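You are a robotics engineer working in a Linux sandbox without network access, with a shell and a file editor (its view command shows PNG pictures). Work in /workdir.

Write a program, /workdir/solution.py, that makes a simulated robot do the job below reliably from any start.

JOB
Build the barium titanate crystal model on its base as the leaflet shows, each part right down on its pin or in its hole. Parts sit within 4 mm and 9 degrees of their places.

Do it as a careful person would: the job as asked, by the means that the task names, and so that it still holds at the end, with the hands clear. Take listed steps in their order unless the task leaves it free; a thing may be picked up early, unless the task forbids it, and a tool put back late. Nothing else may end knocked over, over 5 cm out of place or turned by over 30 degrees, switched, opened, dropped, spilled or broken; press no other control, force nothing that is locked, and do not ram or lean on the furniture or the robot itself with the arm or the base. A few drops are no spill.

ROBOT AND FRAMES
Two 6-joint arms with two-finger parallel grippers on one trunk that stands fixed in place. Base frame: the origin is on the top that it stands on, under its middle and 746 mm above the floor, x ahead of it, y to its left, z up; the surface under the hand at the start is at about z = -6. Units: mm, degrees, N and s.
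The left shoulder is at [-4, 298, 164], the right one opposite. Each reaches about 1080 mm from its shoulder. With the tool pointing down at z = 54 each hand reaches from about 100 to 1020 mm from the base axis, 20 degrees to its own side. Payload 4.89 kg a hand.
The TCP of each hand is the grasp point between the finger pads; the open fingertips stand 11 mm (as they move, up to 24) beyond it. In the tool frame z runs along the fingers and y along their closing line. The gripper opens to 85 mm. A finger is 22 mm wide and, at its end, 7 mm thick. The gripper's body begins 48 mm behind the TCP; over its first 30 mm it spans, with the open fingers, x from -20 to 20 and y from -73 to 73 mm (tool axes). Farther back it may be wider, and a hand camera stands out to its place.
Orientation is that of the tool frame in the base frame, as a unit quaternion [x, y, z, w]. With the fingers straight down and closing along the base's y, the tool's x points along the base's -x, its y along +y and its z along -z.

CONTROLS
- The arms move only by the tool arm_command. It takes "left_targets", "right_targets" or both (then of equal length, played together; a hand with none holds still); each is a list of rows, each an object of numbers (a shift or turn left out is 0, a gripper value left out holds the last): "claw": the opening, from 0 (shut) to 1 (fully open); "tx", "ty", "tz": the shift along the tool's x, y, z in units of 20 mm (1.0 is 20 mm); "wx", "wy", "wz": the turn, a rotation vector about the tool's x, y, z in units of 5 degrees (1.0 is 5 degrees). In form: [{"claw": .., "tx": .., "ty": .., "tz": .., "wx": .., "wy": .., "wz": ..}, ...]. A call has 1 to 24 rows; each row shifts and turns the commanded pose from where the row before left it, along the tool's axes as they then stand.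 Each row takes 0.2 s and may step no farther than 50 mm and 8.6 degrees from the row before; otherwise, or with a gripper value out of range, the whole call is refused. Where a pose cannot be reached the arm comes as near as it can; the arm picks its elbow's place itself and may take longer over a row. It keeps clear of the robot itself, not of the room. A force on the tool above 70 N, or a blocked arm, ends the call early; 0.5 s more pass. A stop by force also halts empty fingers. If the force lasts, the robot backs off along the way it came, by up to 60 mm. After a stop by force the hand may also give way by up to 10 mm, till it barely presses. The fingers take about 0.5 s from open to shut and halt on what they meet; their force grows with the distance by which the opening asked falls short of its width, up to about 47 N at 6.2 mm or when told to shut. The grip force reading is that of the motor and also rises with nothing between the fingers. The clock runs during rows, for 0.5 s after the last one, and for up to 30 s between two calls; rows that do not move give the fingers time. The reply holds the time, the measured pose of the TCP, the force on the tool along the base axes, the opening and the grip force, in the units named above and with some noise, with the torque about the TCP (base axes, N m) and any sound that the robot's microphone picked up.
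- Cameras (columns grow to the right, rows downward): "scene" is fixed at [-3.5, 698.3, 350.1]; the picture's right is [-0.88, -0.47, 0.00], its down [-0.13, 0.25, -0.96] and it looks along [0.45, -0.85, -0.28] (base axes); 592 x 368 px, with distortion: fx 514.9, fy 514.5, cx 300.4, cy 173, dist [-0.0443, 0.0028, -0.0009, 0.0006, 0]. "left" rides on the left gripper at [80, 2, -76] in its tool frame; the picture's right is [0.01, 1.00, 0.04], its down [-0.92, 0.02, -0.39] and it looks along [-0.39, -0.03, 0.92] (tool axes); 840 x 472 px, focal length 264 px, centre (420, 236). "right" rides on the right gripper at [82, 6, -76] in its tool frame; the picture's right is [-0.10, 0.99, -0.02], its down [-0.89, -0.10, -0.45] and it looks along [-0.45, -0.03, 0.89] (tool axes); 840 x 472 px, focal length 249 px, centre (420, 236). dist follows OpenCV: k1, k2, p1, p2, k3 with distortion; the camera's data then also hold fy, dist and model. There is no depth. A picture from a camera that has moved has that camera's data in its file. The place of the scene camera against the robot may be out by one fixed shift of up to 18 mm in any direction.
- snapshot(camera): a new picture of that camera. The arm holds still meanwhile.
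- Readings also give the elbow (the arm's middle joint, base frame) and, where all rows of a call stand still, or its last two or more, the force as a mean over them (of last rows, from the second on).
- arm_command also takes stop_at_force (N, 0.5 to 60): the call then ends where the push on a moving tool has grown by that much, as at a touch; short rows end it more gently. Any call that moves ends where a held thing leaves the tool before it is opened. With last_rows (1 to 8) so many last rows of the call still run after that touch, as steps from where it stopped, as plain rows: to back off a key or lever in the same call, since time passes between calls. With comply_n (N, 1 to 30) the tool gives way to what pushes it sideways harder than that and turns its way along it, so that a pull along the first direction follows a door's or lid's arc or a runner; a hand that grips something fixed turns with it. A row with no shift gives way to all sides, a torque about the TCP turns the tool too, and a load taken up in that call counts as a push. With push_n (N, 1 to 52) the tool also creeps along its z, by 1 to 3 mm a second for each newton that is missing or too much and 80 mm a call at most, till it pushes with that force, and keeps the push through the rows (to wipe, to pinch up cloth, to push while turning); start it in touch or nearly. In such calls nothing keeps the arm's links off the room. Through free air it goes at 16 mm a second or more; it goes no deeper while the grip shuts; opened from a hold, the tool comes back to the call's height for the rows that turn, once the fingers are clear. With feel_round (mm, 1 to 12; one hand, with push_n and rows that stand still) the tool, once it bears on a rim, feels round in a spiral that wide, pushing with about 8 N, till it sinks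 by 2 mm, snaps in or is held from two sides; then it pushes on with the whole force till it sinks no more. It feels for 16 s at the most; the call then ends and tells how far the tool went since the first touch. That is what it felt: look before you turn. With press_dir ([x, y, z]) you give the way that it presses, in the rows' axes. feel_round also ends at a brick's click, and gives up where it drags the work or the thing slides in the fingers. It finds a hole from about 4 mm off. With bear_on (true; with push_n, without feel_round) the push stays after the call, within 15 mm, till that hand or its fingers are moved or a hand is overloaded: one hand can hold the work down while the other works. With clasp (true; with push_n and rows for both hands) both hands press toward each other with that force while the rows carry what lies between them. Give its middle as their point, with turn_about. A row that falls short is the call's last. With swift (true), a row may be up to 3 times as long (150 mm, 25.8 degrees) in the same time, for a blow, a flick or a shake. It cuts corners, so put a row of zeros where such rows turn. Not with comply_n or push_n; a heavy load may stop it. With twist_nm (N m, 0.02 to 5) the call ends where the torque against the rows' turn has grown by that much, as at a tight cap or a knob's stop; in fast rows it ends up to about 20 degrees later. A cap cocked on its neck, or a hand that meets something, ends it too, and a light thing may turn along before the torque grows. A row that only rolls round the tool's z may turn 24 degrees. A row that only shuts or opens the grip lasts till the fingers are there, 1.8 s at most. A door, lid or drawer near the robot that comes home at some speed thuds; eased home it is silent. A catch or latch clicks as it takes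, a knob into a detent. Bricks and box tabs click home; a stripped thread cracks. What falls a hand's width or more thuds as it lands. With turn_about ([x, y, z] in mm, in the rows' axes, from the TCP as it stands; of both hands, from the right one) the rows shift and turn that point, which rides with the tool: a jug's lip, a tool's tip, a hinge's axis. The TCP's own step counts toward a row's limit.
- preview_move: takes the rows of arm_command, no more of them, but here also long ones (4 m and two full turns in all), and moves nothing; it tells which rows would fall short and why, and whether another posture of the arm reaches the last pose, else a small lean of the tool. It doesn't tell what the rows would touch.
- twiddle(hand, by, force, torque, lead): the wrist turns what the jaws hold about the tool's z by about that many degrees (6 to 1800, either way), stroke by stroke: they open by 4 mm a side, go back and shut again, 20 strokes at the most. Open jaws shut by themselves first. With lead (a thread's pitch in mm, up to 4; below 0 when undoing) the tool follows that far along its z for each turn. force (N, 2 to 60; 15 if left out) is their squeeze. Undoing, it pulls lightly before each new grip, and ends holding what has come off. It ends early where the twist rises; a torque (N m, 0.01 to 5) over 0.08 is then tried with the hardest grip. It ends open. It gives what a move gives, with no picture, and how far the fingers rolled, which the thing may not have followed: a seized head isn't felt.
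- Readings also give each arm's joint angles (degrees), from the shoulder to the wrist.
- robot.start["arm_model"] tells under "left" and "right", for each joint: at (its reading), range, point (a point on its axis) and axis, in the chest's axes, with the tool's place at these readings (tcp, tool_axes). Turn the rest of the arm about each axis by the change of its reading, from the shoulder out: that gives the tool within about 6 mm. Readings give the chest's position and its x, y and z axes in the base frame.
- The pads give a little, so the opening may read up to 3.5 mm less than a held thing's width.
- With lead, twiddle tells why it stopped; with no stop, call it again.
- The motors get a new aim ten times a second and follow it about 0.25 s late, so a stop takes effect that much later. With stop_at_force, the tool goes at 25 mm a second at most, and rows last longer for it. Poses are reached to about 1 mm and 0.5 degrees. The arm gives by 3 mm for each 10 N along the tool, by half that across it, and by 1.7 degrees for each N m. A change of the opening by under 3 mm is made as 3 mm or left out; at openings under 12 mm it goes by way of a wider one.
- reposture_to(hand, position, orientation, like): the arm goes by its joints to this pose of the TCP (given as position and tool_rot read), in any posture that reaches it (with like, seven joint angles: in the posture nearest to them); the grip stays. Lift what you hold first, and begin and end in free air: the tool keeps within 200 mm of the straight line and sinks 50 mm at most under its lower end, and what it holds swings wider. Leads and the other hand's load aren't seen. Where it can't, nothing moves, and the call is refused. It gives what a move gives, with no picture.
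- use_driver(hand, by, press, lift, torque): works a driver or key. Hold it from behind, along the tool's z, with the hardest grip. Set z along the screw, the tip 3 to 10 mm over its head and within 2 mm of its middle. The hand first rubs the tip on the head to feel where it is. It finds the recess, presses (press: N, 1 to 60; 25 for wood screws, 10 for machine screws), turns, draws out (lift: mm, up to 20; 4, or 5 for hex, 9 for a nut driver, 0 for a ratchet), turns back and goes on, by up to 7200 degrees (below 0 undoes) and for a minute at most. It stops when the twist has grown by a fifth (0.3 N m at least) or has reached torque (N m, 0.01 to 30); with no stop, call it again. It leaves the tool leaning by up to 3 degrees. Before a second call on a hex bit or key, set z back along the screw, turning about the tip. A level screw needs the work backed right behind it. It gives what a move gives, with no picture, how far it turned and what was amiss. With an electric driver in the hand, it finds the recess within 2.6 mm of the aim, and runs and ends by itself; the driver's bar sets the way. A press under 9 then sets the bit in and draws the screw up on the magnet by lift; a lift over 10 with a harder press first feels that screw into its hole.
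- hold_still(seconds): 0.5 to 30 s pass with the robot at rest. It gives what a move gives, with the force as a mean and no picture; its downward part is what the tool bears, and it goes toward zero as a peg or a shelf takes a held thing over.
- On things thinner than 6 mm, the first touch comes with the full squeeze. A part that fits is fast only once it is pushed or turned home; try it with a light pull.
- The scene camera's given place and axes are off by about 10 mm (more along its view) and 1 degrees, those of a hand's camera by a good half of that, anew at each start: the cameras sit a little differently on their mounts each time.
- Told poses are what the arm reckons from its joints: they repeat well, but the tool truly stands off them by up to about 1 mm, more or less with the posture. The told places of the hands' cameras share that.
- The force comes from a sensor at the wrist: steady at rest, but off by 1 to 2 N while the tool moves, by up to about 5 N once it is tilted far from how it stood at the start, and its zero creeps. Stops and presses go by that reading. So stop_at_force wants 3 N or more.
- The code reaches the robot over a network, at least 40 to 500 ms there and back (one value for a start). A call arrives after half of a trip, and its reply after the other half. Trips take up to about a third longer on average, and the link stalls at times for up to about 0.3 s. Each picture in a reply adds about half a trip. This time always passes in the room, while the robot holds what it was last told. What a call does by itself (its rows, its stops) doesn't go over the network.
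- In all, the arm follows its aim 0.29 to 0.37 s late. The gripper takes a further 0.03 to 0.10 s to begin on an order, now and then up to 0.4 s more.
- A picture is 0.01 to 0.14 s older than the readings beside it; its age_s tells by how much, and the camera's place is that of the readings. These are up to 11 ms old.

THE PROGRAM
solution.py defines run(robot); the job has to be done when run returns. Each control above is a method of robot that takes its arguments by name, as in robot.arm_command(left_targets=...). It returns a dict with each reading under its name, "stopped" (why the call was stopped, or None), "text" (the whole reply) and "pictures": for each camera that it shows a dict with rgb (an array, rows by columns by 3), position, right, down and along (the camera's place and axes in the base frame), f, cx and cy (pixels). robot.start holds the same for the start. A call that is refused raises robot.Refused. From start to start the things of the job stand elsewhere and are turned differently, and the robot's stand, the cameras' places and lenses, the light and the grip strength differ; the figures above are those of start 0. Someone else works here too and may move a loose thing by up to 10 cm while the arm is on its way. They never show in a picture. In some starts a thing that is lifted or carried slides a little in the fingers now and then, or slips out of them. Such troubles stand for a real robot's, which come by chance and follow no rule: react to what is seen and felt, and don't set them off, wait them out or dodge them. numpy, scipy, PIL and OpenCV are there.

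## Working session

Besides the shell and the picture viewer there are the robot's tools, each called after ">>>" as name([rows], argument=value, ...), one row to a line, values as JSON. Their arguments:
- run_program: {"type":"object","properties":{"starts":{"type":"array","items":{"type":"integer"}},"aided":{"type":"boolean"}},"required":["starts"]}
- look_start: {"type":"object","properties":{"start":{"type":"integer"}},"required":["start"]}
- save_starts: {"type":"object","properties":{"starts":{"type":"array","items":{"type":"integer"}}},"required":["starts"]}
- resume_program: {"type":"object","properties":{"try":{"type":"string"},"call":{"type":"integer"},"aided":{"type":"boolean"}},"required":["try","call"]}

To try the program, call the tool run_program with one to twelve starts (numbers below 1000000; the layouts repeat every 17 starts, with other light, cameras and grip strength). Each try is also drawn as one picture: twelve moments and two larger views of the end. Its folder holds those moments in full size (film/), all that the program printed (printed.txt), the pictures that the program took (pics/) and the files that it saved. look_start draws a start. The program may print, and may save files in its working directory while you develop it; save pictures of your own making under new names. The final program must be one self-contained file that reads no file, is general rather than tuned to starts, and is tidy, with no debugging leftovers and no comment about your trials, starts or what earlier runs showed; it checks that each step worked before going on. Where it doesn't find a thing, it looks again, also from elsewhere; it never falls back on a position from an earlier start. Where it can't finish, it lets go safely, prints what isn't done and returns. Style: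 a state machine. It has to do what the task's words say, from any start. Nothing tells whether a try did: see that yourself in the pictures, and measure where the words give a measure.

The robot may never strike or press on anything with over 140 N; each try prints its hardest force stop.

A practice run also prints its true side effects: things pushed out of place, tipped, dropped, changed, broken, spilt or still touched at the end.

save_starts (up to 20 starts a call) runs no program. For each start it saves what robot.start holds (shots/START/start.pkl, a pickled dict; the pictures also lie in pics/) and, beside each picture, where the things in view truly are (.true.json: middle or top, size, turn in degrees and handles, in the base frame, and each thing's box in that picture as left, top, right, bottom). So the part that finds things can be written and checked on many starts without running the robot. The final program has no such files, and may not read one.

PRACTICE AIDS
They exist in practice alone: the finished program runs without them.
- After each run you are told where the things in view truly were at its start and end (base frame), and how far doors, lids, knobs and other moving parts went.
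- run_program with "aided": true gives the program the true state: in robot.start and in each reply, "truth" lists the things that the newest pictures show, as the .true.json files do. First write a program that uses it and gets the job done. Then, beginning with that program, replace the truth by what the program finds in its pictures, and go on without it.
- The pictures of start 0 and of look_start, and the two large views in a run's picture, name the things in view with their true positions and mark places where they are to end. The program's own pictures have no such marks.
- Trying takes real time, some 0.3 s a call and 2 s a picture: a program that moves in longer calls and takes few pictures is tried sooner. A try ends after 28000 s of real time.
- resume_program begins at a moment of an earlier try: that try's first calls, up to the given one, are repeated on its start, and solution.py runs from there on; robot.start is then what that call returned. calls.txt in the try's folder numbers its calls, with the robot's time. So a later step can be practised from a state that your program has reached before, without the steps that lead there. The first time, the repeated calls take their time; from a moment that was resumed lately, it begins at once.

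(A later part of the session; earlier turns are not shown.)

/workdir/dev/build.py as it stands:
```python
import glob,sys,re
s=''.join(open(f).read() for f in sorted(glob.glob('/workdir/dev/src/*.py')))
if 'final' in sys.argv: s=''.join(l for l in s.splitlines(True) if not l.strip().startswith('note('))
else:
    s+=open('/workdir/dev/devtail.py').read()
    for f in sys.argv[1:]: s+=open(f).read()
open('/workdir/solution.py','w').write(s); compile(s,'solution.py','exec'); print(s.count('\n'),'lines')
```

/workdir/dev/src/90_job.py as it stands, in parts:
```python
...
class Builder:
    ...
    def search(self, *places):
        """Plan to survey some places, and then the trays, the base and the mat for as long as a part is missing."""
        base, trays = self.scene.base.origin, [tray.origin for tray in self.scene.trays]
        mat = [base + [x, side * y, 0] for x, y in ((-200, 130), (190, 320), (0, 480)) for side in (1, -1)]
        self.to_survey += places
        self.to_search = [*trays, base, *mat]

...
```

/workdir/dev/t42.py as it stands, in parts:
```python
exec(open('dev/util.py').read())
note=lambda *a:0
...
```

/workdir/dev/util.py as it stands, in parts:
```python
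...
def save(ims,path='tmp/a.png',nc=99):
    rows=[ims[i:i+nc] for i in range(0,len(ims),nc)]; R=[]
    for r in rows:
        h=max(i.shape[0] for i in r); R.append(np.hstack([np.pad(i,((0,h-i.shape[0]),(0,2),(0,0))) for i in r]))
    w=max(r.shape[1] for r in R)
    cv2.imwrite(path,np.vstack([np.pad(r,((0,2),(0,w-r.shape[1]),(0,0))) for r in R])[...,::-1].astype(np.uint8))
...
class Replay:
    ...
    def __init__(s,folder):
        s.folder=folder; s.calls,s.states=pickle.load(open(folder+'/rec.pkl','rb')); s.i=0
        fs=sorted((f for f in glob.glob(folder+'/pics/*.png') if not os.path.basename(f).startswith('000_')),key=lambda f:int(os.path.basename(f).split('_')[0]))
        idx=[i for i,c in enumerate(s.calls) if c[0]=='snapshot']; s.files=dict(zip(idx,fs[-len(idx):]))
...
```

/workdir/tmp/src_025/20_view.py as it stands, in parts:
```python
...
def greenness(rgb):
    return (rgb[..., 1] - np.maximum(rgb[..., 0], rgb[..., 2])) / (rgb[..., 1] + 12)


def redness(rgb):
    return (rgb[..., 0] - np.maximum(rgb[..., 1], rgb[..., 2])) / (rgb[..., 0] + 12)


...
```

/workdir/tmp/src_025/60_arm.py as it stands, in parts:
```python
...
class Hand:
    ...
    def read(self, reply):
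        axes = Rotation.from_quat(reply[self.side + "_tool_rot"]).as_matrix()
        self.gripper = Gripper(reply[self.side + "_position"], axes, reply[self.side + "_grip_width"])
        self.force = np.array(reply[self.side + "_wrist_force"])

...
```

>>> run_program(starts=[204,205,206,207,208,209,210,211,212,213,214,215])

```text
start 204: the program ran to its end; ended at 885 s after 529 calls; force stops 0; side effects: none; picture: runs/025_start204/film.png
truly, at the start (base frame, mm): crystal model base middle [344.0, -85.0, 12.0], turned -90.0 degrees; green ball middle [235.0, 273.0, 20.0], turned -36.0 degrees; green ball middle [289.0, 253.0, 20.0], turned -168.0 degrees; corner rod middle [245.0, -411.0, 59.0], turned -99.0 degrees; green ball middle [217.0, 212.0, 20.0], turned 51.0 degrees; green ball middle [318.0, 184.0, 20.0], turned 60.0 degrees; corner rod middle [299.0, -413.0, 59.0], turned -134.0 degrees; green ball middle [236.0, 137.0, 20.0], turned -59.0 degrees; green ball middle [306.0, 138.0, 20.0], turned -27.0 degrees; corner rod middle [350.0, -392.0, 59.0], turned 59.0 degrees; green ball middle [237.0, 69.0, 20.0], turned 38.0 degrees; green ball middle [307.0, 69.0, 20.0], turned -97.0 degrees; corner rod middle [426.0, -401.0, 60.0], turned -94.0 degrees; stalked red ball middle [242.0, -466.0, 47.0], turned 173.0 degrees; stalked red ball middle [291.0, -452.0, 47.0], turned -66.0 degrees; stalked red ball middle [337.0, -452.0, 47.0], turned -102.0 degrees
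truly, at the end (base frame, mm): crystal model base middle [345.0, -84.0, 12.0], turned -90.0 degrees; green ball middle [286.0, -143.0, 148.0], turned -36.0 degrees; green ball middle [286.0, -143.0, 31.0], turned 178.0 degrees; corner rod middle [286.0, -143.0, 87.0], turned -113.0 degrees; green ball middle [404.0, -26.0, 148.0], turned 67.0 degrees; green ball middle [288.0, -25.0, 148.0], turned 90.0 degrees; corner rod middle [287.0, -25.0, 87.0], turned -134.0 degrees; green ball middle [404.0, -143.0, 31.0], turned -59.0 degrees; green ball middle [404.0, -143.0, 148.0], turned -72.0 degrees; corner rod middle [404.0, -26.0, 87.0], turned 59.0 degrees; green ball middle [404.0, -26.0, 31.0], turned 36.0 degrees; green ball middle [287.0, -26.0, 31.0], turned -97.0 degrees; corner rod middle [404.0, -143.0, 87.0], turned -94.0 degrees; stalked red ball middle [287.0, -84.0, 60.0], turned 128.0 degrees; stalked red ball middle [345.0, -143.0, 60.0], turned -141.0 degrees; stalked red ball middle [346.0, -26.0, 60.0], turned -117.0 degrees
align: the blue centre ball is not over its seat
The model is built.

start 205: the program ran to its end; ended at 1069 s after 532 calls; force stops 0; side effects: none; picture: runs/025_start205/film.png
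truly, at the start (base frame, mm): crystal model base middle [331.0, -85.0, 15.0], turned -91.0 degrees; green ball middle [237.0, -239.0, 23.0], turned 60.0 degrees; green ball middle [309.0, -267.0, 23.0], turned -46.0 degrees; corner rod middle [270.0, 163.0, 62.0], turned -85.0 degrees; green ball middle [226.0, -304.0, 23.0], turned 47.0 degrees; green ball middle [279.0, -335.0, 23.0], turned 112.0 degrees; corner rod middle [326.0, 167.0, 62.0], turned -85.0 degrees; green ball middle [211.0, -386.0, 23.0], turned -53.0 degrees; green ball middle [260.0, -396.0, 23.0], turned -42.0 degrees; corner rod middle [357.0, 165.0, 60.0], turned -152.0 degrees; green ball middle [201.0, -450.0, 23.0], turned -128.0 degrees; green ball middle [262.0, -462.0, 23.0], turned 133.0 degrees; corner rod middle [425.0, 160.0, 60.0], turned -122.0 degrees; stalked red ball middle [279.0, 123.0, 49.0], turned -122.0 degrees; stalked red ball middle [331.0, 107.0, 51.0], turned -85.0 degrees; stalked red ball middle [370.0, 114.0, 49.0], turned -54.0 degrees
truly, at the end (base frame, mm): crystal model base middle [325.0, -88.0, 15.0], turned -91.0 degrees; green ball middle [382.0, -34.0, 33.0], turned 61.0 degrees; green ball middle [380.0, -146.0, 33.0], turned 0.0 degrees; corner rod middle [380.0, -146.0, 87.0], turned -85.0 degrees; green ball middle [270.0, -31.0, 33.0], turned 44.0 degrees; green ball middle [380.0, -146.0, 145.0], turned 97.0 degrees; corner rod middle [382.0, -34.0, 87.0], turned -85.0 degrees; green ball middle [270.0, -30.0, 145.0], turned -98.0 degrees; green ball middle [382.0, -34.0, 145.0], turned -42.0 degrees; corner rod middle [268.0, -143.0, 87.0], turned -152.0 degrees; green ball middle [269.0, -143.0, 145.0], turned -159.0 degrees; green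 ball middle [268.0, -143.0, 33.0], turned 104.0 degrees; corner rod middle [270.0, -31.0, 87.0], turned -122.0 degrees; stalked red ball middle [269.0, -87.0, 61.0], turned 178.0 degrees; stalked red ball middle [323.0, -145.0, 61.0], turned -115.0 degrees; stalked red ball middle [381.0, -90.0, 61.0], turned -39.0 degrees
carry: the left arm was stopped on its way
The model is built.

start 206: the program ran to its end; ended at 949 s after 535 calls; force stops 0; side effects: none; picture: runs/025_start206/film.png
truly, at the start (base frame, mm): crystal model base middle [353.0, -24.0, 13.0], turned -88.0 degrees; green ball middle [192.0, 312.0, 21.0], turned -163.0 degrees; green ball middle [249.0, 338.0, 21.0], turned -22.0 degrees; corner rod middle [275.0, -347.0, 60.0], turned -87.0 degrees; green ball middle [190.0, 263.0, 21.0], turned 45.0 degrees; green ball middle [246.0, 256.0, 21.0], turned 2.0 degrees; corner rod middle [331.0, -344.0, 60.0], turned -87.0 degrees; green ball middle [215.0, 183.0, 21.0], turned 133.0 degrees; green ball middle [267.0, 206.0, 21.0], turned -93.0 degrees; corner rod middle [388.0, -341.0, 60.0], turned 163.0 degrees; green ball middle [222.0, 113.0, 21.0], turned -154.0 degrees; green ball middle [284.0, 157.0, 21.0], turned 52.0 degrees; corner rod middle [433.0, -353.0, 58.0], turned 31.0 degrees; stalked red ball middle [277.0, -408.0, 49.0], turned -87.0 degrees; stalked red ball middle [334.0, -406.0, 49.0], turned -87.0 degrees; stalked red ball middle [373.0, -422.0, 47.0], turned 81.0 degrees
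truly, at the end (base frame, mm): crystal model base middle [353.0, -24.0, 13.0], turned -88.0 degrees; green ball middle [295.0, 30.0, 145.0], turned -104.0 degrees; green ball middle [412.0, -79.0, 145.0], turned -21.0 degrees; corner rod middle [299.0, -83.0, 86.0], turned -102.0 degrees; green ball middle [300.0, -83.0, 145.0], turned 60.0 degrees; green ball middle [299.0, -83.0, 31.0], turned -29.0 degrees; corner rod middle [408.0, 35.0, 86.0], turned -87.0 degrees; green ball middle [408.0, 35.0, 31.0], turned 147.0 degrees; green ball middle [294.0, 30.0, 31.0], turned -48.0 degrees; corner rod middle [412.0, -79.0, 86.0], turned 163.0 degrees; green ball middle [412.0, -79.0, 31.0], turned -124.0 degrees; green ball middle [409.0, 34.0, 145.0], turned 6.0 degrees; corner rod middle [295.0, 30.0, 86.0], turned 31.0 degrees; stalked red ball middle [410.0, -22.0, 60.0], turned -117.0 degrees; stalked red ball middle [351.0, 32.0, 60.0], turned -57.0 degrees; stalked red ball middle [356.0, -81.0, 60.0], turned 81.0 degrees
insert: the green ball did not go right down
The model is built.

start 207: the program ran to its end; ended at 963 s after 507 calls; force stops 0; side effects: none; picture: runs/025_start207/film.png
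truly, at the start (base frame, mm): crystal model base middle [372.0, 19.0, 11.0], turned -97.0 degrees; green ball middle [282.0, 410.0, 19.0], turned 150.0 degrees; green ball middle [332.0, 392.0, 19.0], turned -32.0 degrees; corner rod middle [256.0, -283.0, 56.0], turned 37.0 degrees; green ball middle [255.0, 355.0, 19.0], turned -84.0 degrees; green ball middle [342.0, 337.0, 19.0], turned -145.0 degrees; corner rod middle [278.0, -301.0, 56.0], turned -83.0 degrees; green ball middle [276.0, 259.0, 19.0], turned -78.0 degrees; green ball middle [324.0, 289.0, 19.0], turned 170.0 degrees; corner rod middle [344.0, -328.0, 56.0], turned 19.0 degrees; corner rod middle [409.0, -284.0, 56.0], turned -134.0 degrees; stalked red ball middle [247.0, -363.0, 48.0], turned -91.0 degrees; stalked red ball middle [283.0, -366.0, 46.0], turned -45.0 degrees; stalked red ball middle [360.0, -364.0, 48.0], turned -91.0 degrees; stalked red ball middle [430.0, -354.0, 46.0], turned -73.0 degrees; drilled red ball middle [425.0, 350.0, 16.0], turned 6.0 degrees
truly, at the end (base frame, mm): crystal model base middle [372.0, 20.0, 11.0], turned -97.0 degrees; green ball middle [322.0, 83.0, 143.0], turned 150.0 degrees; green ball middle [309.0, -30.0, 30.0], turned -46.0 degrees; corner rod middle [322.0, 82.0, 84.0], turned 68.0 degrees; green ball middle [309.0, -29.0, 143.0], turned -83.0 degrees; green ball middle [322.0, 82.0, 30.0], turned -72.0 degrees; corner rod middle [309.0, -29.0, 84.0], turned -82.0 degrees; green ball middle [435.0, 69.0, 143.0], turned -168.0 degrees; green ball middle [421.0, -43.0, 143.0], turned -160.0 degrees; corner rod middle [421.0, -43.0, 84.0], turned 19.0 degrees; green ball middle [434.0, 69.0, 30.0], turned 146.0 degrees; green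 ball middle [421.0, -43.0, 30.0], turned -69.0 degrees; corner rod middle [435.0, 69.0, 84.0], turned -135.0 degrees; stalked red ball middle [378.0, 76.0, 58.0], turned 164.0 degrees; stalked red ball middle [428.0, 13.0, 58.0], turned -15.0 degrees; stalked red ball middle [316.0, 26.0, 58.0], turned -31.0 degrees
The model is built.

start 208: the program ran to its end; ended at 980 s after 501 calls; force stops 0; side effects: none; picture: runs/025_start208/film.png
truly, at the start (base frame, mm): crystal model base middle [367.0, -128.0, 17.0], turned -97.0 degrees; green ball middle [272.0, 249.0, 25.0], turned 47.0 degrees; green ball middle [337.0, 245.0, 25.0], turned 45.0 degrees; corner rod middle [223.0, -440.0, 63.0], turned -154.0 degrees; green ball middle [277.0, 203.0, 25.0], turned 55.0 degrees; green ball middle [347.0, 198.0, 25.0], turned 86.0 degrees; corner rod middle [272.0, -459.0, 63.0], turned -70.0 degrees; green ball middle [273.0, 135.0, 25.0], turned 54.0 degrees; green ball middle [342.0, 130.0, 25.0], turned -84.0 degrees; corner rod middle [299.0, -474.0, 63.0], turned 99.0 degrees; green ball middle [268.0, 67.0, 25.0], turned -90.0 degrees; green ball middle [338.0, 63.0, 25.0], turned -86.0 degrees; corner rod middle [368.0, -465.0, 65.0], turned -95.0 degrees; stalked red ball middle [170.0, -513.0, 52.0], turned -173.0 degrees; stalked red ball middle [247.0, -518.0, 54.0], turned -95.0 degrees; stalked red ball middle [305.0, -523.0, 54.0], turned -95.0 degrees
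truly, at the end (base frame, mm): crystal model base middle [367.0, -128.0, 17.0], turned -97.0 degrees; green ball middle [418.0, -192.0, 152.0], turned 2.0 degrees; green ball middle [303.0, -178.0, 152.0], turned 15.0 degrees; corner rod middle [302.0, -178.0, 91.0], turned 176.0 degrees; green ball middle [431.0, -77.0, 152.0], turned 99.0 degrees; green ball middle [316.0, -63.0, 152.0], turned 130.0 degrees; corner rod middle [316.0, -63.0, 91.0], turned -70.0 degrees; green ball middle [418.0, -192.0, 36.0], turned 55.0 degrees; green ball middle [316.0, -63.0, 36.0], turned -84.0 degrees; corner rod middle [418.0, -192.0, 91.0], turned 113.0 degrees; green ball middle [431.0, -77.0, 36.0], turned -90.0 degrees; green ball middle [302.0, -178.0, 36.0], turned -86.0 degrees; corner rod middle [431.0, -77.0, 91.0], turned -95.0 degrees; stalked red ball middle [309.0, -121.0, 65.0], turned 172.0 degrees; stalked red ball middle [360.0, -185.0, 65.0], turned -110.0 degrees; stalked red ball middle [373.0, -70.0, 65.0], turned -50.0 degrees
The model is built.

start 209: the program ran to its end; ended at 828 s after 509 calls; force stops 0; side effects: none; picture: runs/025_start209/film.png
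truly, at the start (base frame, mm): crystal model base middle [302.0, -35.0, 17.0], turned -81.0 degrees; green ball middle [431.0, -370.0, 25.0], turned -178.0 degrees; green ball middle [381.0, -387.0, 25.0], turned -130.0 degrees; corner rod middle [397.0, 276.0, 65.0], turned -140.0 degrees; green ball middle [417.0, -321.0, 25.0], turned -128.0 degrees; green ball middle [361.0, -319.0, 25.0], turned 174.0 degrees; corner rod middle [325.0, 284.0, 67.0], turned 100.0 degrees; green ball middle [384.0, -263.0, 25.0], turned -43.0 degrees; green ball middle [335.0, -264.0, 25.0], turned 0.0 degrees; corner rod middle [266.0, 274.0, 67.0], turned 100.0 degrees; green ball middle [396.0, -207.0, 25.0], turned 16.0 degrees; green ball middle [323.0, -195.0, 25.0], turned -161.0 degrees; corner rod middle [207.0, 264.0, 67.0], turned 100.0 degrees; stalked red ball middle [350.0, 368.0, 53.0], turned 180.0 degrees; stalked red ball middle [323.0, 331.0, 53.0], turned -49.0 degrees; stalked red ball middle [255.0, 338.0, 55.0], turned 100.0 degrees
truly, at the end (base frame, mm): crystal model base middle [302.0, -34.0, 17.0], turned -82.0 degrees; green ball middle [234.0, 17.0, 157.0], turned 116.0 degrees; green ball middle [353.0, 35.0, 36.0], turned -131.0 degrees; corner rod middle [234.0, 17.0, 94.0], turned -140.0 degrees; green ball middle [252.0, -102.0, 36.0], turned -99.0 degrees; green ball middle [353.0, 35.0, 157.0], turned 153.0 degrees; corner rod middle [371.0, -85.0, 94.0], turned 100.0 degrees; green ball middle [372.0, -84.0, 157.0], turned -73.0 degrees; green ball middle [234.0, 17.0, 36.0], turned 15.0 degrees; corner rod middle [353.0, 35.0, 94.0], turned 100.0 degrees; green ball middle [253.0, -101.0, 157.0], turned -43.0 degrees; green ball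 middle [371.0, -84.0, 36.0], turned -161.0 degrees; corner rod middle [253.0, -102.0, 94.0], turned 54.0 degrees; stalked red ball middle [362.0, -25.0, 66.0], turned 165.0 degrees; stalked red ball middle [294.0, 26.0, 66.0], turned -4.0 degrees; stalked red ball middle [311.0, -93.0, 66.0], turned 144.0 degrees
The model is built.

start 210: the program ran to its end; ended at 965 s after 506 calls; force stops 0; side effects: none; picture: runs/025_start210/film.png
truly, at the start (base frame, mm): crystal model base middle [380.0, -115.0, 10.0], turned -72.0 degrees; green ball middle [424.0, -496.0, 18.0], turned 59.0 degrees; green ball middle [353.0, -508.0, 18.0], turned -152.0 degrees; corner rod middle [441.0, 224.0, 56.0], turned 91.0 degrees; green ball middle [421.0, -403.0, 18.0], turned 13.0 degrees; green ball middle [380.0, -421.0, 18.0], turned -31.0 degrees; corner rod middle [376.0, 236.0, 55.0], turned -21.0 degrees; green ball middle [414.0, -346.0, 18.0], turned -157.0 degrees; green ball middle [368.0, -359.0, 18.0], turned -169.0 degrees; corner rod middle [318.0, 237.0, 55.0], turned 72.0 degrees; green ball middle [443.0, -283.0, 18.0], turned -28.0 degrees; green ball middle [395.0, -285.0, 18.0], turned 158.0 degrees; stalked red ball middle [411.0, 287.0, 44.0], turned -106.0 degrees; stalked red ball middle [371.0, 291.0, 44.0], turned -74.0 degrees; stalked red ball middle [315.0, 277.0, 44.0], turned 98.0 degrees; drilled red ball middle [286.0, -465.0, 14.0], turned -104.0 degrees
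truly, at the end (base frame, mm): crystal model base middle [380.0, -115.0, 10.0], turned -72.0 degrees; green ball middle [417.0, -45.0, 28.0], turned 59.0 degrees; green ball middle [344.0, -185.0, 28.0], turned 146.0 degrees; corner rod middle [417.0, -45.0, 82.0], turned 91.0 degrees; green ball middle [310.0, -78.0, 140.0], turned 73.0 degrees; green ball middle [310.0, -78.0, 28.0], turned -45.0 degrees; corner rod middle [451.0, -152.0, 82.0], turned -20.0 degrees; green ball middle [451.0, -152.0, 140.0], turned -127.0 degrees; green ball middle [417.0, -45.0, 140.0], turned -169.0 degrees; corner rod middle [310.0, -78.0, 82.0], turned 72.0 degrees; green ball middle [345.0, -185.0, 140.0], turned -88.0 degrees; green ball middle [451.0, -152.0, 28.0], turned 158.0 degrees; corner rod middle [344.0, -185.0, 82.0], turned 20.0 degrees; stalked red ball middle [434.0, -98.0, 56.0], turned -106.0 degrees; stalked red ball middle [364.0, -61.0, 56.0], turned -44.0 degrees; stalked red ball middle [327.0, -132.0, 56.0], turned 158.0 degrees
The model is built.

start 211: the program ran to its end; ended at 853 s after 511 calls; force stops 0; side effects: none; picture: runs/025_start211/film.png
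truly, at the start (base frame, mm): crystal model base middle [345.0, 10.0, 10.0], turned -87.0 degrees; green ball middle [400.0, -366.0, 18.0], turned 104.0 degrees; green ball middle [353.0, -343.0, 18.0], turned -136.0 degrees; corner rod middle [408.0, 347.0, 57.0], turned -58.0 degrees; green ball middle [432.0, -266.0, 18.0], turned 173.0 degrees; green ball middle [351.0, -275.0, 18.0], turned 79.0 degrees; corner rod middle [378.0, 337.0, 57.0], turned 64.0 degrees; green ball middle [405.0, -218.0, 18.0], turned 95.0 degrees; green ball middle [335.0, -224.0, 18.0], turned -172.0 degrees; corner rod middle [295.0, 349.0, 57.0], turned -126.0 degrees; green ball middle [380.0, -138.0, 18.0], turned -104.0 degrees; green ball middle [322.0, -174.0, 18.0], turned -80.0 degrees; corner rod middle [236.0, 377.0, 57.0], turned -3.0 degrees; stalked red ball middle [430.0, 417.0, 47.0], turned 89.0 degrees; stalked red ball middle [371.0, 419.0, 47.0], turned 89.0 degrees; stalked red ball middle [294.0, 405.0, 45.0], turned 178.0 degrees
truly, at the end (base frame, mm): crystal model base middle [345.0, 10.0, 10.0], turned -87.0 degrees; green ball middle [290.0, -51.0, 146.0], turned 43.0 degrees; green ball middle [284.0, 65.0, 146.0], turned -61.0 degrees; corner rod middle [406.0, -46.0, 85.0], turned -57.0 degrees; green ball middle [284.0, 65.0, 29.0], turned 174.0 degrees; green ball middle [401.0, 72.0, 146.0], turned 49.0 degrees; corner rod middle [401.0, 72.0, 85.0], turned 65.0 degrees; green ball middle [407.0, -46.0, 29.0], turned 109.0 degrees; green ball middle [290.0, -52.0, 29.0], turned -143.0 degrees; corner rod middle [284.0, 65.0, 85.0], turned -126.0 degrees; green ball middle [400.0, 72.0, 29.0], turned -105.0 degrees; green ball middle [407.0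, -46.0, 146.0], turned -125.0 degrees; corner rod middle [290.0, -52.0, 85.0], turned 28.0 degrees; stalked red ball middle [342.0, 68.0, 58.0], turned 89.0 degrees; stalked red ball middle [404.0, 13.0, 58.0], turned 89.0 degrees; stalked red ball middle [348.0, -49.0, 58.0], turned -153.0 degrees
The model is built.

start 212: the program ran to its end; ended at 886 s after 501 calls; force stops 0; side effects: none; picture: runs/025_start212/film.png
truly, at the start (base frame, mm): crystal model base middle [340.0, -148.0, 12.0], turned -94.0 degrees; green ball middle [231.0, 215.0, 20.0], turned -110.0 degrees; green ball middle [304.0, 207.0, 20.0], turned 133.0 degrees; green ball middle [250.0, 174.0, 20.0], turned -68.0 degrees; green ball middle [322.0, 159.0, 20.0], turned 77.0 degrees; corner rod middle [254.0, -439.0, 60.0], turned -99.0 degrees; green ball middle [257.0, 88.0, 20.0], turned 60.0 degrees; green ball middle [315.0, 112.0, 20.0], turned 107.0 degrees; corner rod middle [333.0, -442.0, 58.0], turned -166.0 degrees; green ball middle [262.0, 21.0, 20.0], turned 176.0 degrees; green ball middle [337.0, 44.0, 20.0], turned 115.0 degrees; corner rod middle [367.0, -457.0, 60.0], turned -99.0 degrees; stalked red ball middle [353.0, -497.0, 47.0], turned -125.0 degrees; drilled red ball middle [401.0, 197.0, 17.0], turned -52.0 degrees; drilled red ball middle [404.0, 50.0, 17.0], turned -76.0 degrees; blue centre ball middle [398.0, 153.0, 60.0], turned -102.0 degrees
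truly, at the end (base frame, mm): crystal model base middle [341.0, -148.0, 12.0], turned -94.0 degrees; green ball middle [279.0, -202.0, 146.0], turned -110.0 degrees; green ball middle [402.0, -95.0, 146.0], turned 104.0 degrees; corner rod middle [279.0, -202.0, 86.0], turned -113.0 degrees; green ball middle [287.0, -87.0, 146.0], turned -7.0 degrees; green ball middle [279.0, -202.0, 31.0], turned 137.0 degrees; corner rod middle [287.0, -87.0, 86.0], turned -99.0 degrees; green ball middle [394.0, -210.0, 31.0], turned 61.0 degrees; green ball middle [394.0, -210.0, 146.0], turned 137.0 degrees; corner rod middle [394.0, -210.0, 86.0], turned -166.0 degrees; green ball middle [402.0, -95.0, 31.0], turned 176.0 degrees; green ball middle [287.0, -87.0, 31.0], turned 71.0 degrees; corner rod middle [402.0, -95.0, 86.0], turned -100.0 degrees; stalked red ball middle [283.0, -145.0, 59.0], turned 111.0 degrees; stalked red ball middle [337.0, -206.0, 59.0], turned -69.0 degrees; stalked red ball middle [398.0, -152.0, 59.0], turned -69.0 degrees
The model is built.

start 213: the program ran to its end; ended at 802 s after 505 calls; force stops 0; side effects: none; picture: runs/025_start213/film.png
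truly, at the start (base frame, mm): crystal model base middle [345.0, -159.0, 14.0], turned -106.0 degrees; green ball middle [259.0, 235.0, 21.0], turned 24.0 degrees; green ball middle [325.0, 236.0, 21.0], turned -167.0 degrees; corner rod middle [247.0, -493.0, 58.0], turned 115.0 degrees; green ball middle [255.0, 170.0, 21.0], turned 19.0 degrees; green ball middle [323.0, 159.0, 21.0], turned 126.0 degrees; corner rod middle [268.0, -470.0, 58.0], turned -13.0 degrees; green ball middle [276.0, 95.0, 21.0], turned -7.0 degrees; green ball middle [338.0, 113.0, 21.0], turned -41.0 degrees; corner rod middle [318.0, -500.0, 58.0], turned 29.0 degrees; green ball middle [278.0, 29.0, 21.0], turned 15.0 degrees; green ball middle [341.0, 53.0, 21.0], turned -125.0 degrees; corner rod middle [359.0, -461.0, 58.0], turned -39.0 degrees; stalked red ball middle [234.0, -559.0, 49.0], turned -77.0 degrees; stalked red ball middle [288.0, -547.0, 49.0], turned -77.0 degrees; stalked red ball middle [343.0, -534.0, 49.0], turned -77.0 degrees
truly, at the end (base frame, mm): crystal model base middle [344.0, -158.0, 14.0], turned -106.0 degrees; green ball middle [414.0, -120.0, 144.0], turned 39.0 degrees; green ball middle [274.0, -197.0, 32.0], turned -152.0 degrees; corner rod middle [274.0, -197.0, 85.0], turned 115.0 degrees; green ball middle [381.0, -228.0, 32.0], turned 18.0 degrees; green ball middle [305.0, -89.0, 144.0], turned 126.0 degrees; corner rod middle [305.0, -89.0, 85.0], turned -43.0 degrees; green ball middle [413.0, -120.0, 32.0], turned -7.0 degrees; green ball middle [381.0, -228.0, 144.0], turned 3.0 degrees; corner rod middle [413.0, -120.0, 85.0], turned 28.0 degrees; green ball middle [305.0, -89.0, 32.0], turned 16.0 degrees; green ball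 middle [274.0, -197.0, 144.0], turned -66.0 degrees; corner rod middle [381.0, -228.0, 85.0], turned -39.0 degrees; stalked red ball middle [290.0, -143.0, 60.0], turned -92.0 degrees; stalked red ball middle [397.0, -174.0, 60.0], turned -77.0 degrees; stalked red ball middle [328.0, -212.0, 60.0], turned -62.0 degrees
The model is built.

start 214: the program ran to its end; ended at 1015 s after 517 calls; force stops 0; side effects: none; picture: runs/025_start214/film.png
truly, at the start (base frame, mm): crystal model base middle [381.0, -28.0, 14.0], turned -91.0 degrees; green ball middle [232.0, -214.0, 22.0], turned 16.0 degrees; green ball middle [301.0, -218.0, 22.0], turned -62.0 degrees; corner rod middle [298.0, 201.0, 62.0], turned -97.0 degrees; green ball middle [229.0, -261.0, 22.0], turned 172.0 degrees; green ball middle [286.0, -264.0, 22.0], turned -23.0 degrees; corner rod middle [355.0, 193.0, 62.0], turned -97.0 degrees; green ball middle [246.0, -340.0, 22.0], turned 26.0 degrees; green ball middle [302.0, -327.0, 22.0], turned 31.0 degrees; corner rod middle [398.0, 191.0, 60.0], turned -80.0 degrees; green ball middle [221.0, -415.0, 22.0], turned -161.0 degrees; green ball middle [309.0, -419.0, 22.0], turned -99.0 degrees; corner rod middle [448.0, 182.0, 60.0], turned -33.0 degrees; stalked red ball middle [290.0, 139.0, 51.0], turned -97.0 degrees; stalked red ball middle [347.0, 132.0, 51.0], turned -97.0 degrees; stalked red ball middle [404.0, 124.0, 51.0], turned -97.0 degrees
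truly, at the end (base frame, mm): crystal model base middle [381.0, -28.0, 14.0], turned -91.0 degrees; green ball middle [437.0, -87.0, 147.0], turned 75.0 degrees; green ball middle [437.0, -87.0, 33.0], turned -92.0 degrees; corner rod middle [440.0, 28.0, 87.0], turned -98.0 degrees; green ball middle [324.0, -84.0, 147.0], turned 112.0 degrees; green ball middle [325.0, 31.0, 33.0], turned 6.0 degrees; corner rod middle [438.0, -87.0, 87.0], turned -98.0 degrees; green ball middle [440.0, 28.0, 147.0], turned 27.0 degrees; green ball middle [323.0, -84.0, 33.0], turned -14.0 degrees; corner rod middle [325.0, 31.0, 87.0], turned -80.0 degrees; green ball middle [326.0, 31.0, 147.0], turned 36.0 degrees; green ball middle [440.0, 28.0, 33.0], turned -85.0 degrees; corner rod middle [323.0, -84.0, 87.0], turned -34.0 degrees; stalked red ball middle [383.0, 29.0, 61.0], turned -127.0 degrees; stalked red ball middle [380.0, -85.0, 61.0], turned -127.0 degrees; stalked red ball middle [324.0, -27.0, 61.0], turned -67.0 degrees
insert: the green ball did not go right down
The model is built.

start 215: the program ran to its end; ended at 886 s after 542 calls; force stops 0; side effects: none; picture: runs/025_start215/film.png
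truly, at the start (base frame, mm): crystal model base middle [339.0, -64.0, 9.0], turned -85.0 degrees; green ball middle [494.0, -454.0, 17.0], turned 127.0 degrees; green ball middle [406.0, -456.0, 17.0], turned 130.0 degrees; corner rod middle [441.0, 286.0, 56.0], turned 27.0 degrees; green ball middle [493.0, -386.0, 17.0], turned -115.0 degrees; green ball middle [399.0, -390.0, 17.0], turned -147.0 degrees; corner rod middle [361.0, 292.0, 56.0], turned 134.0 degrees; green ball middle [477.0, -329.0, 17.0], turned 173.0 degrees; green ball middle [398.0, -319.0, 17.0], turned 174.0 degrees; corner rod middle [282.0, 272.0, 56.0], turned -18.0 degrees; green ball middle [473.0, -254.0, 17.0], turned -51.0 degrees; green ball middle [424.0, -228.0, 17.0], turned -141.0 degrees; corner rod middle [251.0, 234.0, 56.0], turned -86.0 degrees; stalked red ball middle [421.0, 328.0, 45.0], turned -67.0 degrees; stalked red ball middle [369.0, 325.0, 45.0], turned -134.0 degrees; stalked red ball middle [284.0, 352.0, 45.0], turned 71.0 degrees
truly, at the end (base frame, mm): crystal model base middle [340.0, -64.0, 9.0], turned -85.0 degrees; green ball middle [277.0, -11.0, 145.0], turned 127.0 degrees; green ball middle [403.0, -117.0, 28.0], turned 130.0 degrees; corner rod middle [393.0, 0.0, 84.0], turned 27.0 degrees; green ball middle [393.0, 0.0, 145.0], turned -105.0 degrees; green ball middle [276.0, -11.0, 28.0], turned -161.0 degrees; corner rod middle [403.0, -117.0, 84.0], turned 134.0 degrees; green ball middle [403.0, -117.0, 145.0], turned 158.0 degrees; green ball middle [287.0, -127.0, 28.0], turned -172.0 degrees; corner rod middle [277.0, -11.0, 84.0], turned -17.0 degrees; green ball middle [393.0, 0.0, 28.0], turned -51.0 degrees; green ball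 middle [288.0, -127.0, 145.0], turned 159.0 degrees; corner rod middle [287.0, -127.0, 84.0], turned -86.0 degrees; stalked red ball middle [335.0, -5.0, 57.0], turned -36.0 degrees; stalked red ball middle [345.0, -122.0, 57.0], turned 167.0 degrees; stalked red ball middle [398.0, -59.0, 57.0], turned 70.0 degrees
approach: a drilled red ball is no longer where it was
align: the stalked red ball is not over its seat
The model is built.
```

```bash
cd /workdir; cat > dev/ends.py <<'E'
exec(open('dev/util.py').read())
ims=[]
for d in sorted(glob.glob(f'runs/{sys.argv[1]}_start*')):
    fs=sorted(glob.glob(d+'/pics/*.png'),key=lambda f:int(os.path.basename(f).split('_')[0]))
    best=None
    for f in fs[-4:]:
        im=cv2.imread(f)[...,::-1]
        m=(redness(im.astype(np.float32))>.5)|(greenness(im.astype(np.float32))>.33)
        m=cv2.erode(m.astype(np.uint8),np.ones((11,11)))
        ys,xs=np.nonzero(m); c=np.median(xs),np.median(ys)
        sc=-abs(c[1]-190)-abs(c[0]-420)/3
        if best is None or sc>best[0]: best=(sc,im,c)
    _,im,c=best
    x=int(np.clip(c[0]-150,0,540)); y=int(np.clip(c[1]-140,0,472-280))
    im=cv2.resize(im[y:y+280,x:x+300],None,fx=1.3,fy=1.3,interpolation=cv2.INTER_CUBIC).copy()
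    cv2.putText(im,d.split('start')[1],(4,20),0,.7,(255,255,0),2); ims.append(im)
save(ims,nc=4)
E
python dev/ends.py 025; for s in 205 206 214; do echo "-- $s"; grep -E '!!|\] depth |base \[ ?-?[2-9]' runs/025_start$s/out.txt | cut -c1-110; done; grep -c '\] depth ' runs/025*/out.txt | tr '\n' ' ' | sed 's/runs.025_start//g; s/.out.txt//g'
```

```text
-- 205
[76] depth [-6.79 -3.46  0.09]
[78] base [-5.85 -3.8   0.08] 0.97 150 [-6.8  -4.36  0.95] 1.00 132
[380] !! the left arm was stopped on its way 
-- 206
[445] depth [ 2.58 -0.06 10.93]
[447] !! the green ball did not go right down 
-- 214
[77] depth [-0.09 -0.19  0.47]
[406] depth [3.18 0.03 9.83]
[408] !! the green ball did not go right down 
204:0 205:1 206:1 207:0 208:0 209:0 210:1 211:1 212:0 213:1 214:2 215:0 
```

View /workdir/tmp/a.png

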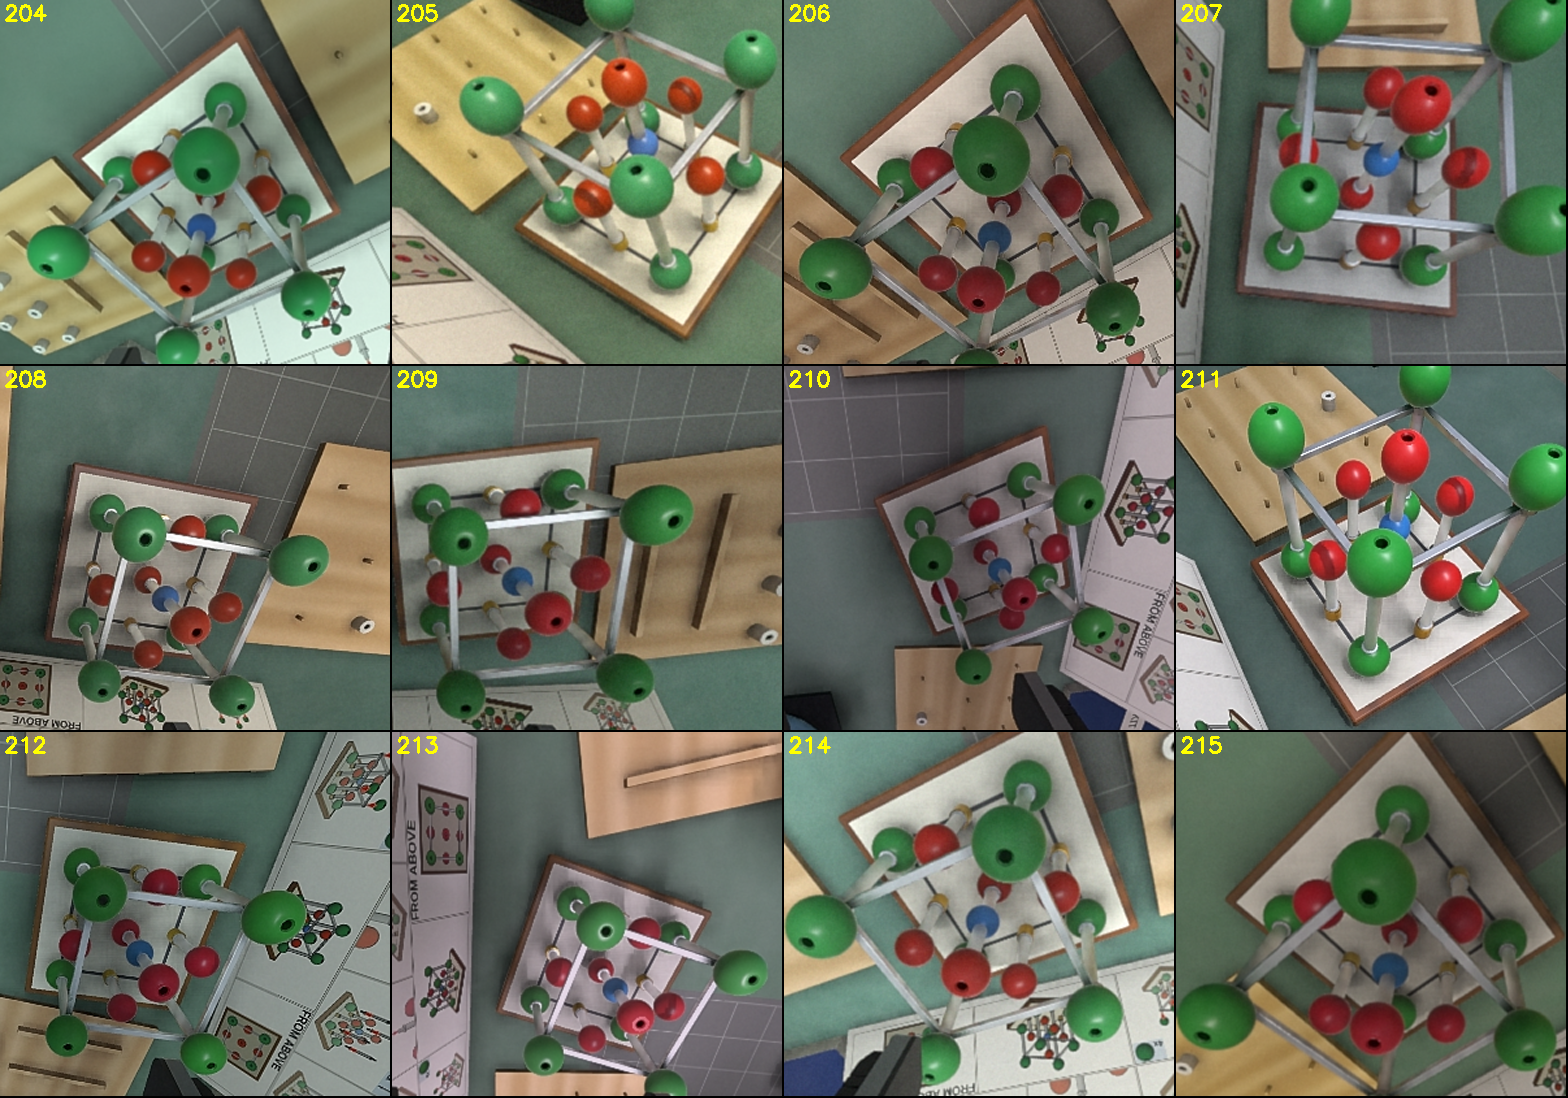

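```bash
cd /workdir && python - <<'E'
import glob,re
for f in sorted(glob.glob('runs/025*/out.txt')+glob.glob('runs/016*/out.txt')):
    L=open(f).read().splitlines()
    for i,l in enumerate(L):
        if '] depth ' in l:
            j=max(k for k in range(i) if '== ALIGN' in L[k])
            out=[]
            for m in L[j:i+6]:
                m=re.sub(r' +',' ',m)
                if re.search(r'\] (load|depth|offset|== ALIGN|bearer)',m): out.append(re.sub(r'^\[\d+\] | #.*','',m))
            side=[m for m in L[j:i] if 'stopped in row' in m][0].split()[1]
            print(f[5:17],side,' | '.join(out))
E
```

```text
016_start141 right == ALIGN 2 | load [-0.01 0.44 0.25] [-0.55 0.85 0.03] 0.84 91 | depth0 [ 0.32 -0.14 13.25] | depth [ 0.22 -1.34 0.25] | load [0.62 0.45 0.36] [-0.55 1.44 0.04] 0.79 91 | offset [-0.55 0.11 -0.07] 1.70
016_start141 left == ALIGN 8 | load [ 2.77 0.81 -0.58] [-0.13 1.7 -0.05] 0.64 157 | depth0 [ 0.36 -0.23 12.88] | depth [-1.64 0.87 0.18] | load [-1.93 -0.62 -0.42] [ 0.48 -1.54 0.13] 0.62 153 | offset [-1.15 0.51 0.52] 1.12
016_start142 right == ALIGN 1 | load [ 0.08 0.04 -0.84] [-0.48 -0.52 -0.01] 0.65 84 | depth0 [ 0.25 -0.25 13.12] | depth [ 0.65 -2.25 0.82] | load [1.05 0.25 0.48] [-0.03 2.09 0.02] 0.72 86 | offset [-0.73 -0.2 0.23] 1.96
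016_start147 right == ALIGN 0 | load [-0.16 0.45 0.3 ] [-0.21 1.4 0.01] 0.73 69 | depth0 [ 0.3 -0.05 9.38] | depth [-0.5 -1.05 -1.82] | load [ 1.6 0.53 -2.21] [0.02 1.03 0.01] 0.83 69 | offset [-0.98 -0.07 0.06] 0.69
025_start205 right == ALIGN 0 | load [-0.04 0.25 0.02] [-0.11 -1.41 0.01] 0.87 83 | depth0 [ 0.11 -0.06 9.99] | depth [-6.79 -3.46 0.09] | load [-0.86 -0.57 0.66] [ 0.11 0.81 -0.01] 0.82 84 | offset [ 0.18 -0.18 -0.64] 0.51
025_start206 left == ALIGN 17 | load [ 0.3 0.26 -0.81] [-0.46 0.87 -0.11] 0.85 79 | bearer [0.51 1.77 0.08] 0.76 0.74 160 | depth0 [-0.32 0.34 10.73] | depth [ 2.58 -0.06 10.93] | load [-0.31 0.12 -0.04] [-0.35 0.4 -0.09] 0.84 80 | offset [ 3.17 1.91 10.62] 0.30
025_start210 left == ALIGN 8 | load [-2.14 -0.29 -0.32] [ 0.29 -0.78 -0. ] 0.62 105 | depth0 [-0.18 -0.08 10.99] | depth [ 2.92 -0.98 -1.61] | load [ 2.27 1.39 -1.5 ] [-1.01 1.44 -0.01] 0.67 126 | offset [ 1.7 -0.49 -0.34] 1.66
025_start211 left == ALIGN 15 | load [0.35 0.04 0.63] [-0. 0.1 -0. ] 0.67 315 | bearer [-0.02 0. -0.26] 0.15 0.83 173 | bearer [0.28 0.71 0.22] 0.30 0.65 163 | bearer [-3.51 2.42 -0.1 ] 2.22 0.60 36 | bearer [-0.59 -0.43 0.08] 0.22 0.64 128 | depth0 [ 0.06 -0.33 7.53] | depth [-0.24 -0.63 -1.67] | load [ 0.27 -0.45 -1.63] [ 0.14 2.4 -0. ] 0.68 290 | offset [-0.78 -0.39 -0.29] 0.10
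025_start213 left == ALIGN 0 | load [ 0.08 -0.91 -0. ] [ 0.18 0.13 -0. ] 0.79 76 | depth0 [ 0.89 -0.29 10.48] | depth [-1.61 1.01 -0.82] | load [ 1.35 -0.46 -0.91] [-0.71 2.18 0. ] 0.83 70 | offset [-0.76 0.16 0.06] 1.86
025_start214 right == ALIGN 0 | load [-0.58 -0.53 -0.14] [-0.02 0.06 -0. ] 0.79 77 | depth0 [-0.19 0.21 10.27] | depth [-0.09 -0.19 0.47] | load [0.34 0.09 0.42] [ 0.09 0.65 -0.01] 0.87 75 | offset [-0.48 -0.04 0.24] 0.49
025_start214 right == ALIGN 16 | load [-1.75 -0.09 1. ] [-0.61 -0.75 -0.17] 0.86 90 | bearer [-0.05 2.31 0.32] 1.03 0.60 173 | depth0 [0.08 0.33 9.73] | depth [3.18 0.03 9.83] | load [-0.17 -0.13 -0.33] [-0.13 -0.51 -0.04] 0.89 83 | offset [3.16 2.12 9.72] 0.72
```

```bash
cd /workdir && python dev/build.py tmp/h_slip3.py
```

```text
2308 lines
```

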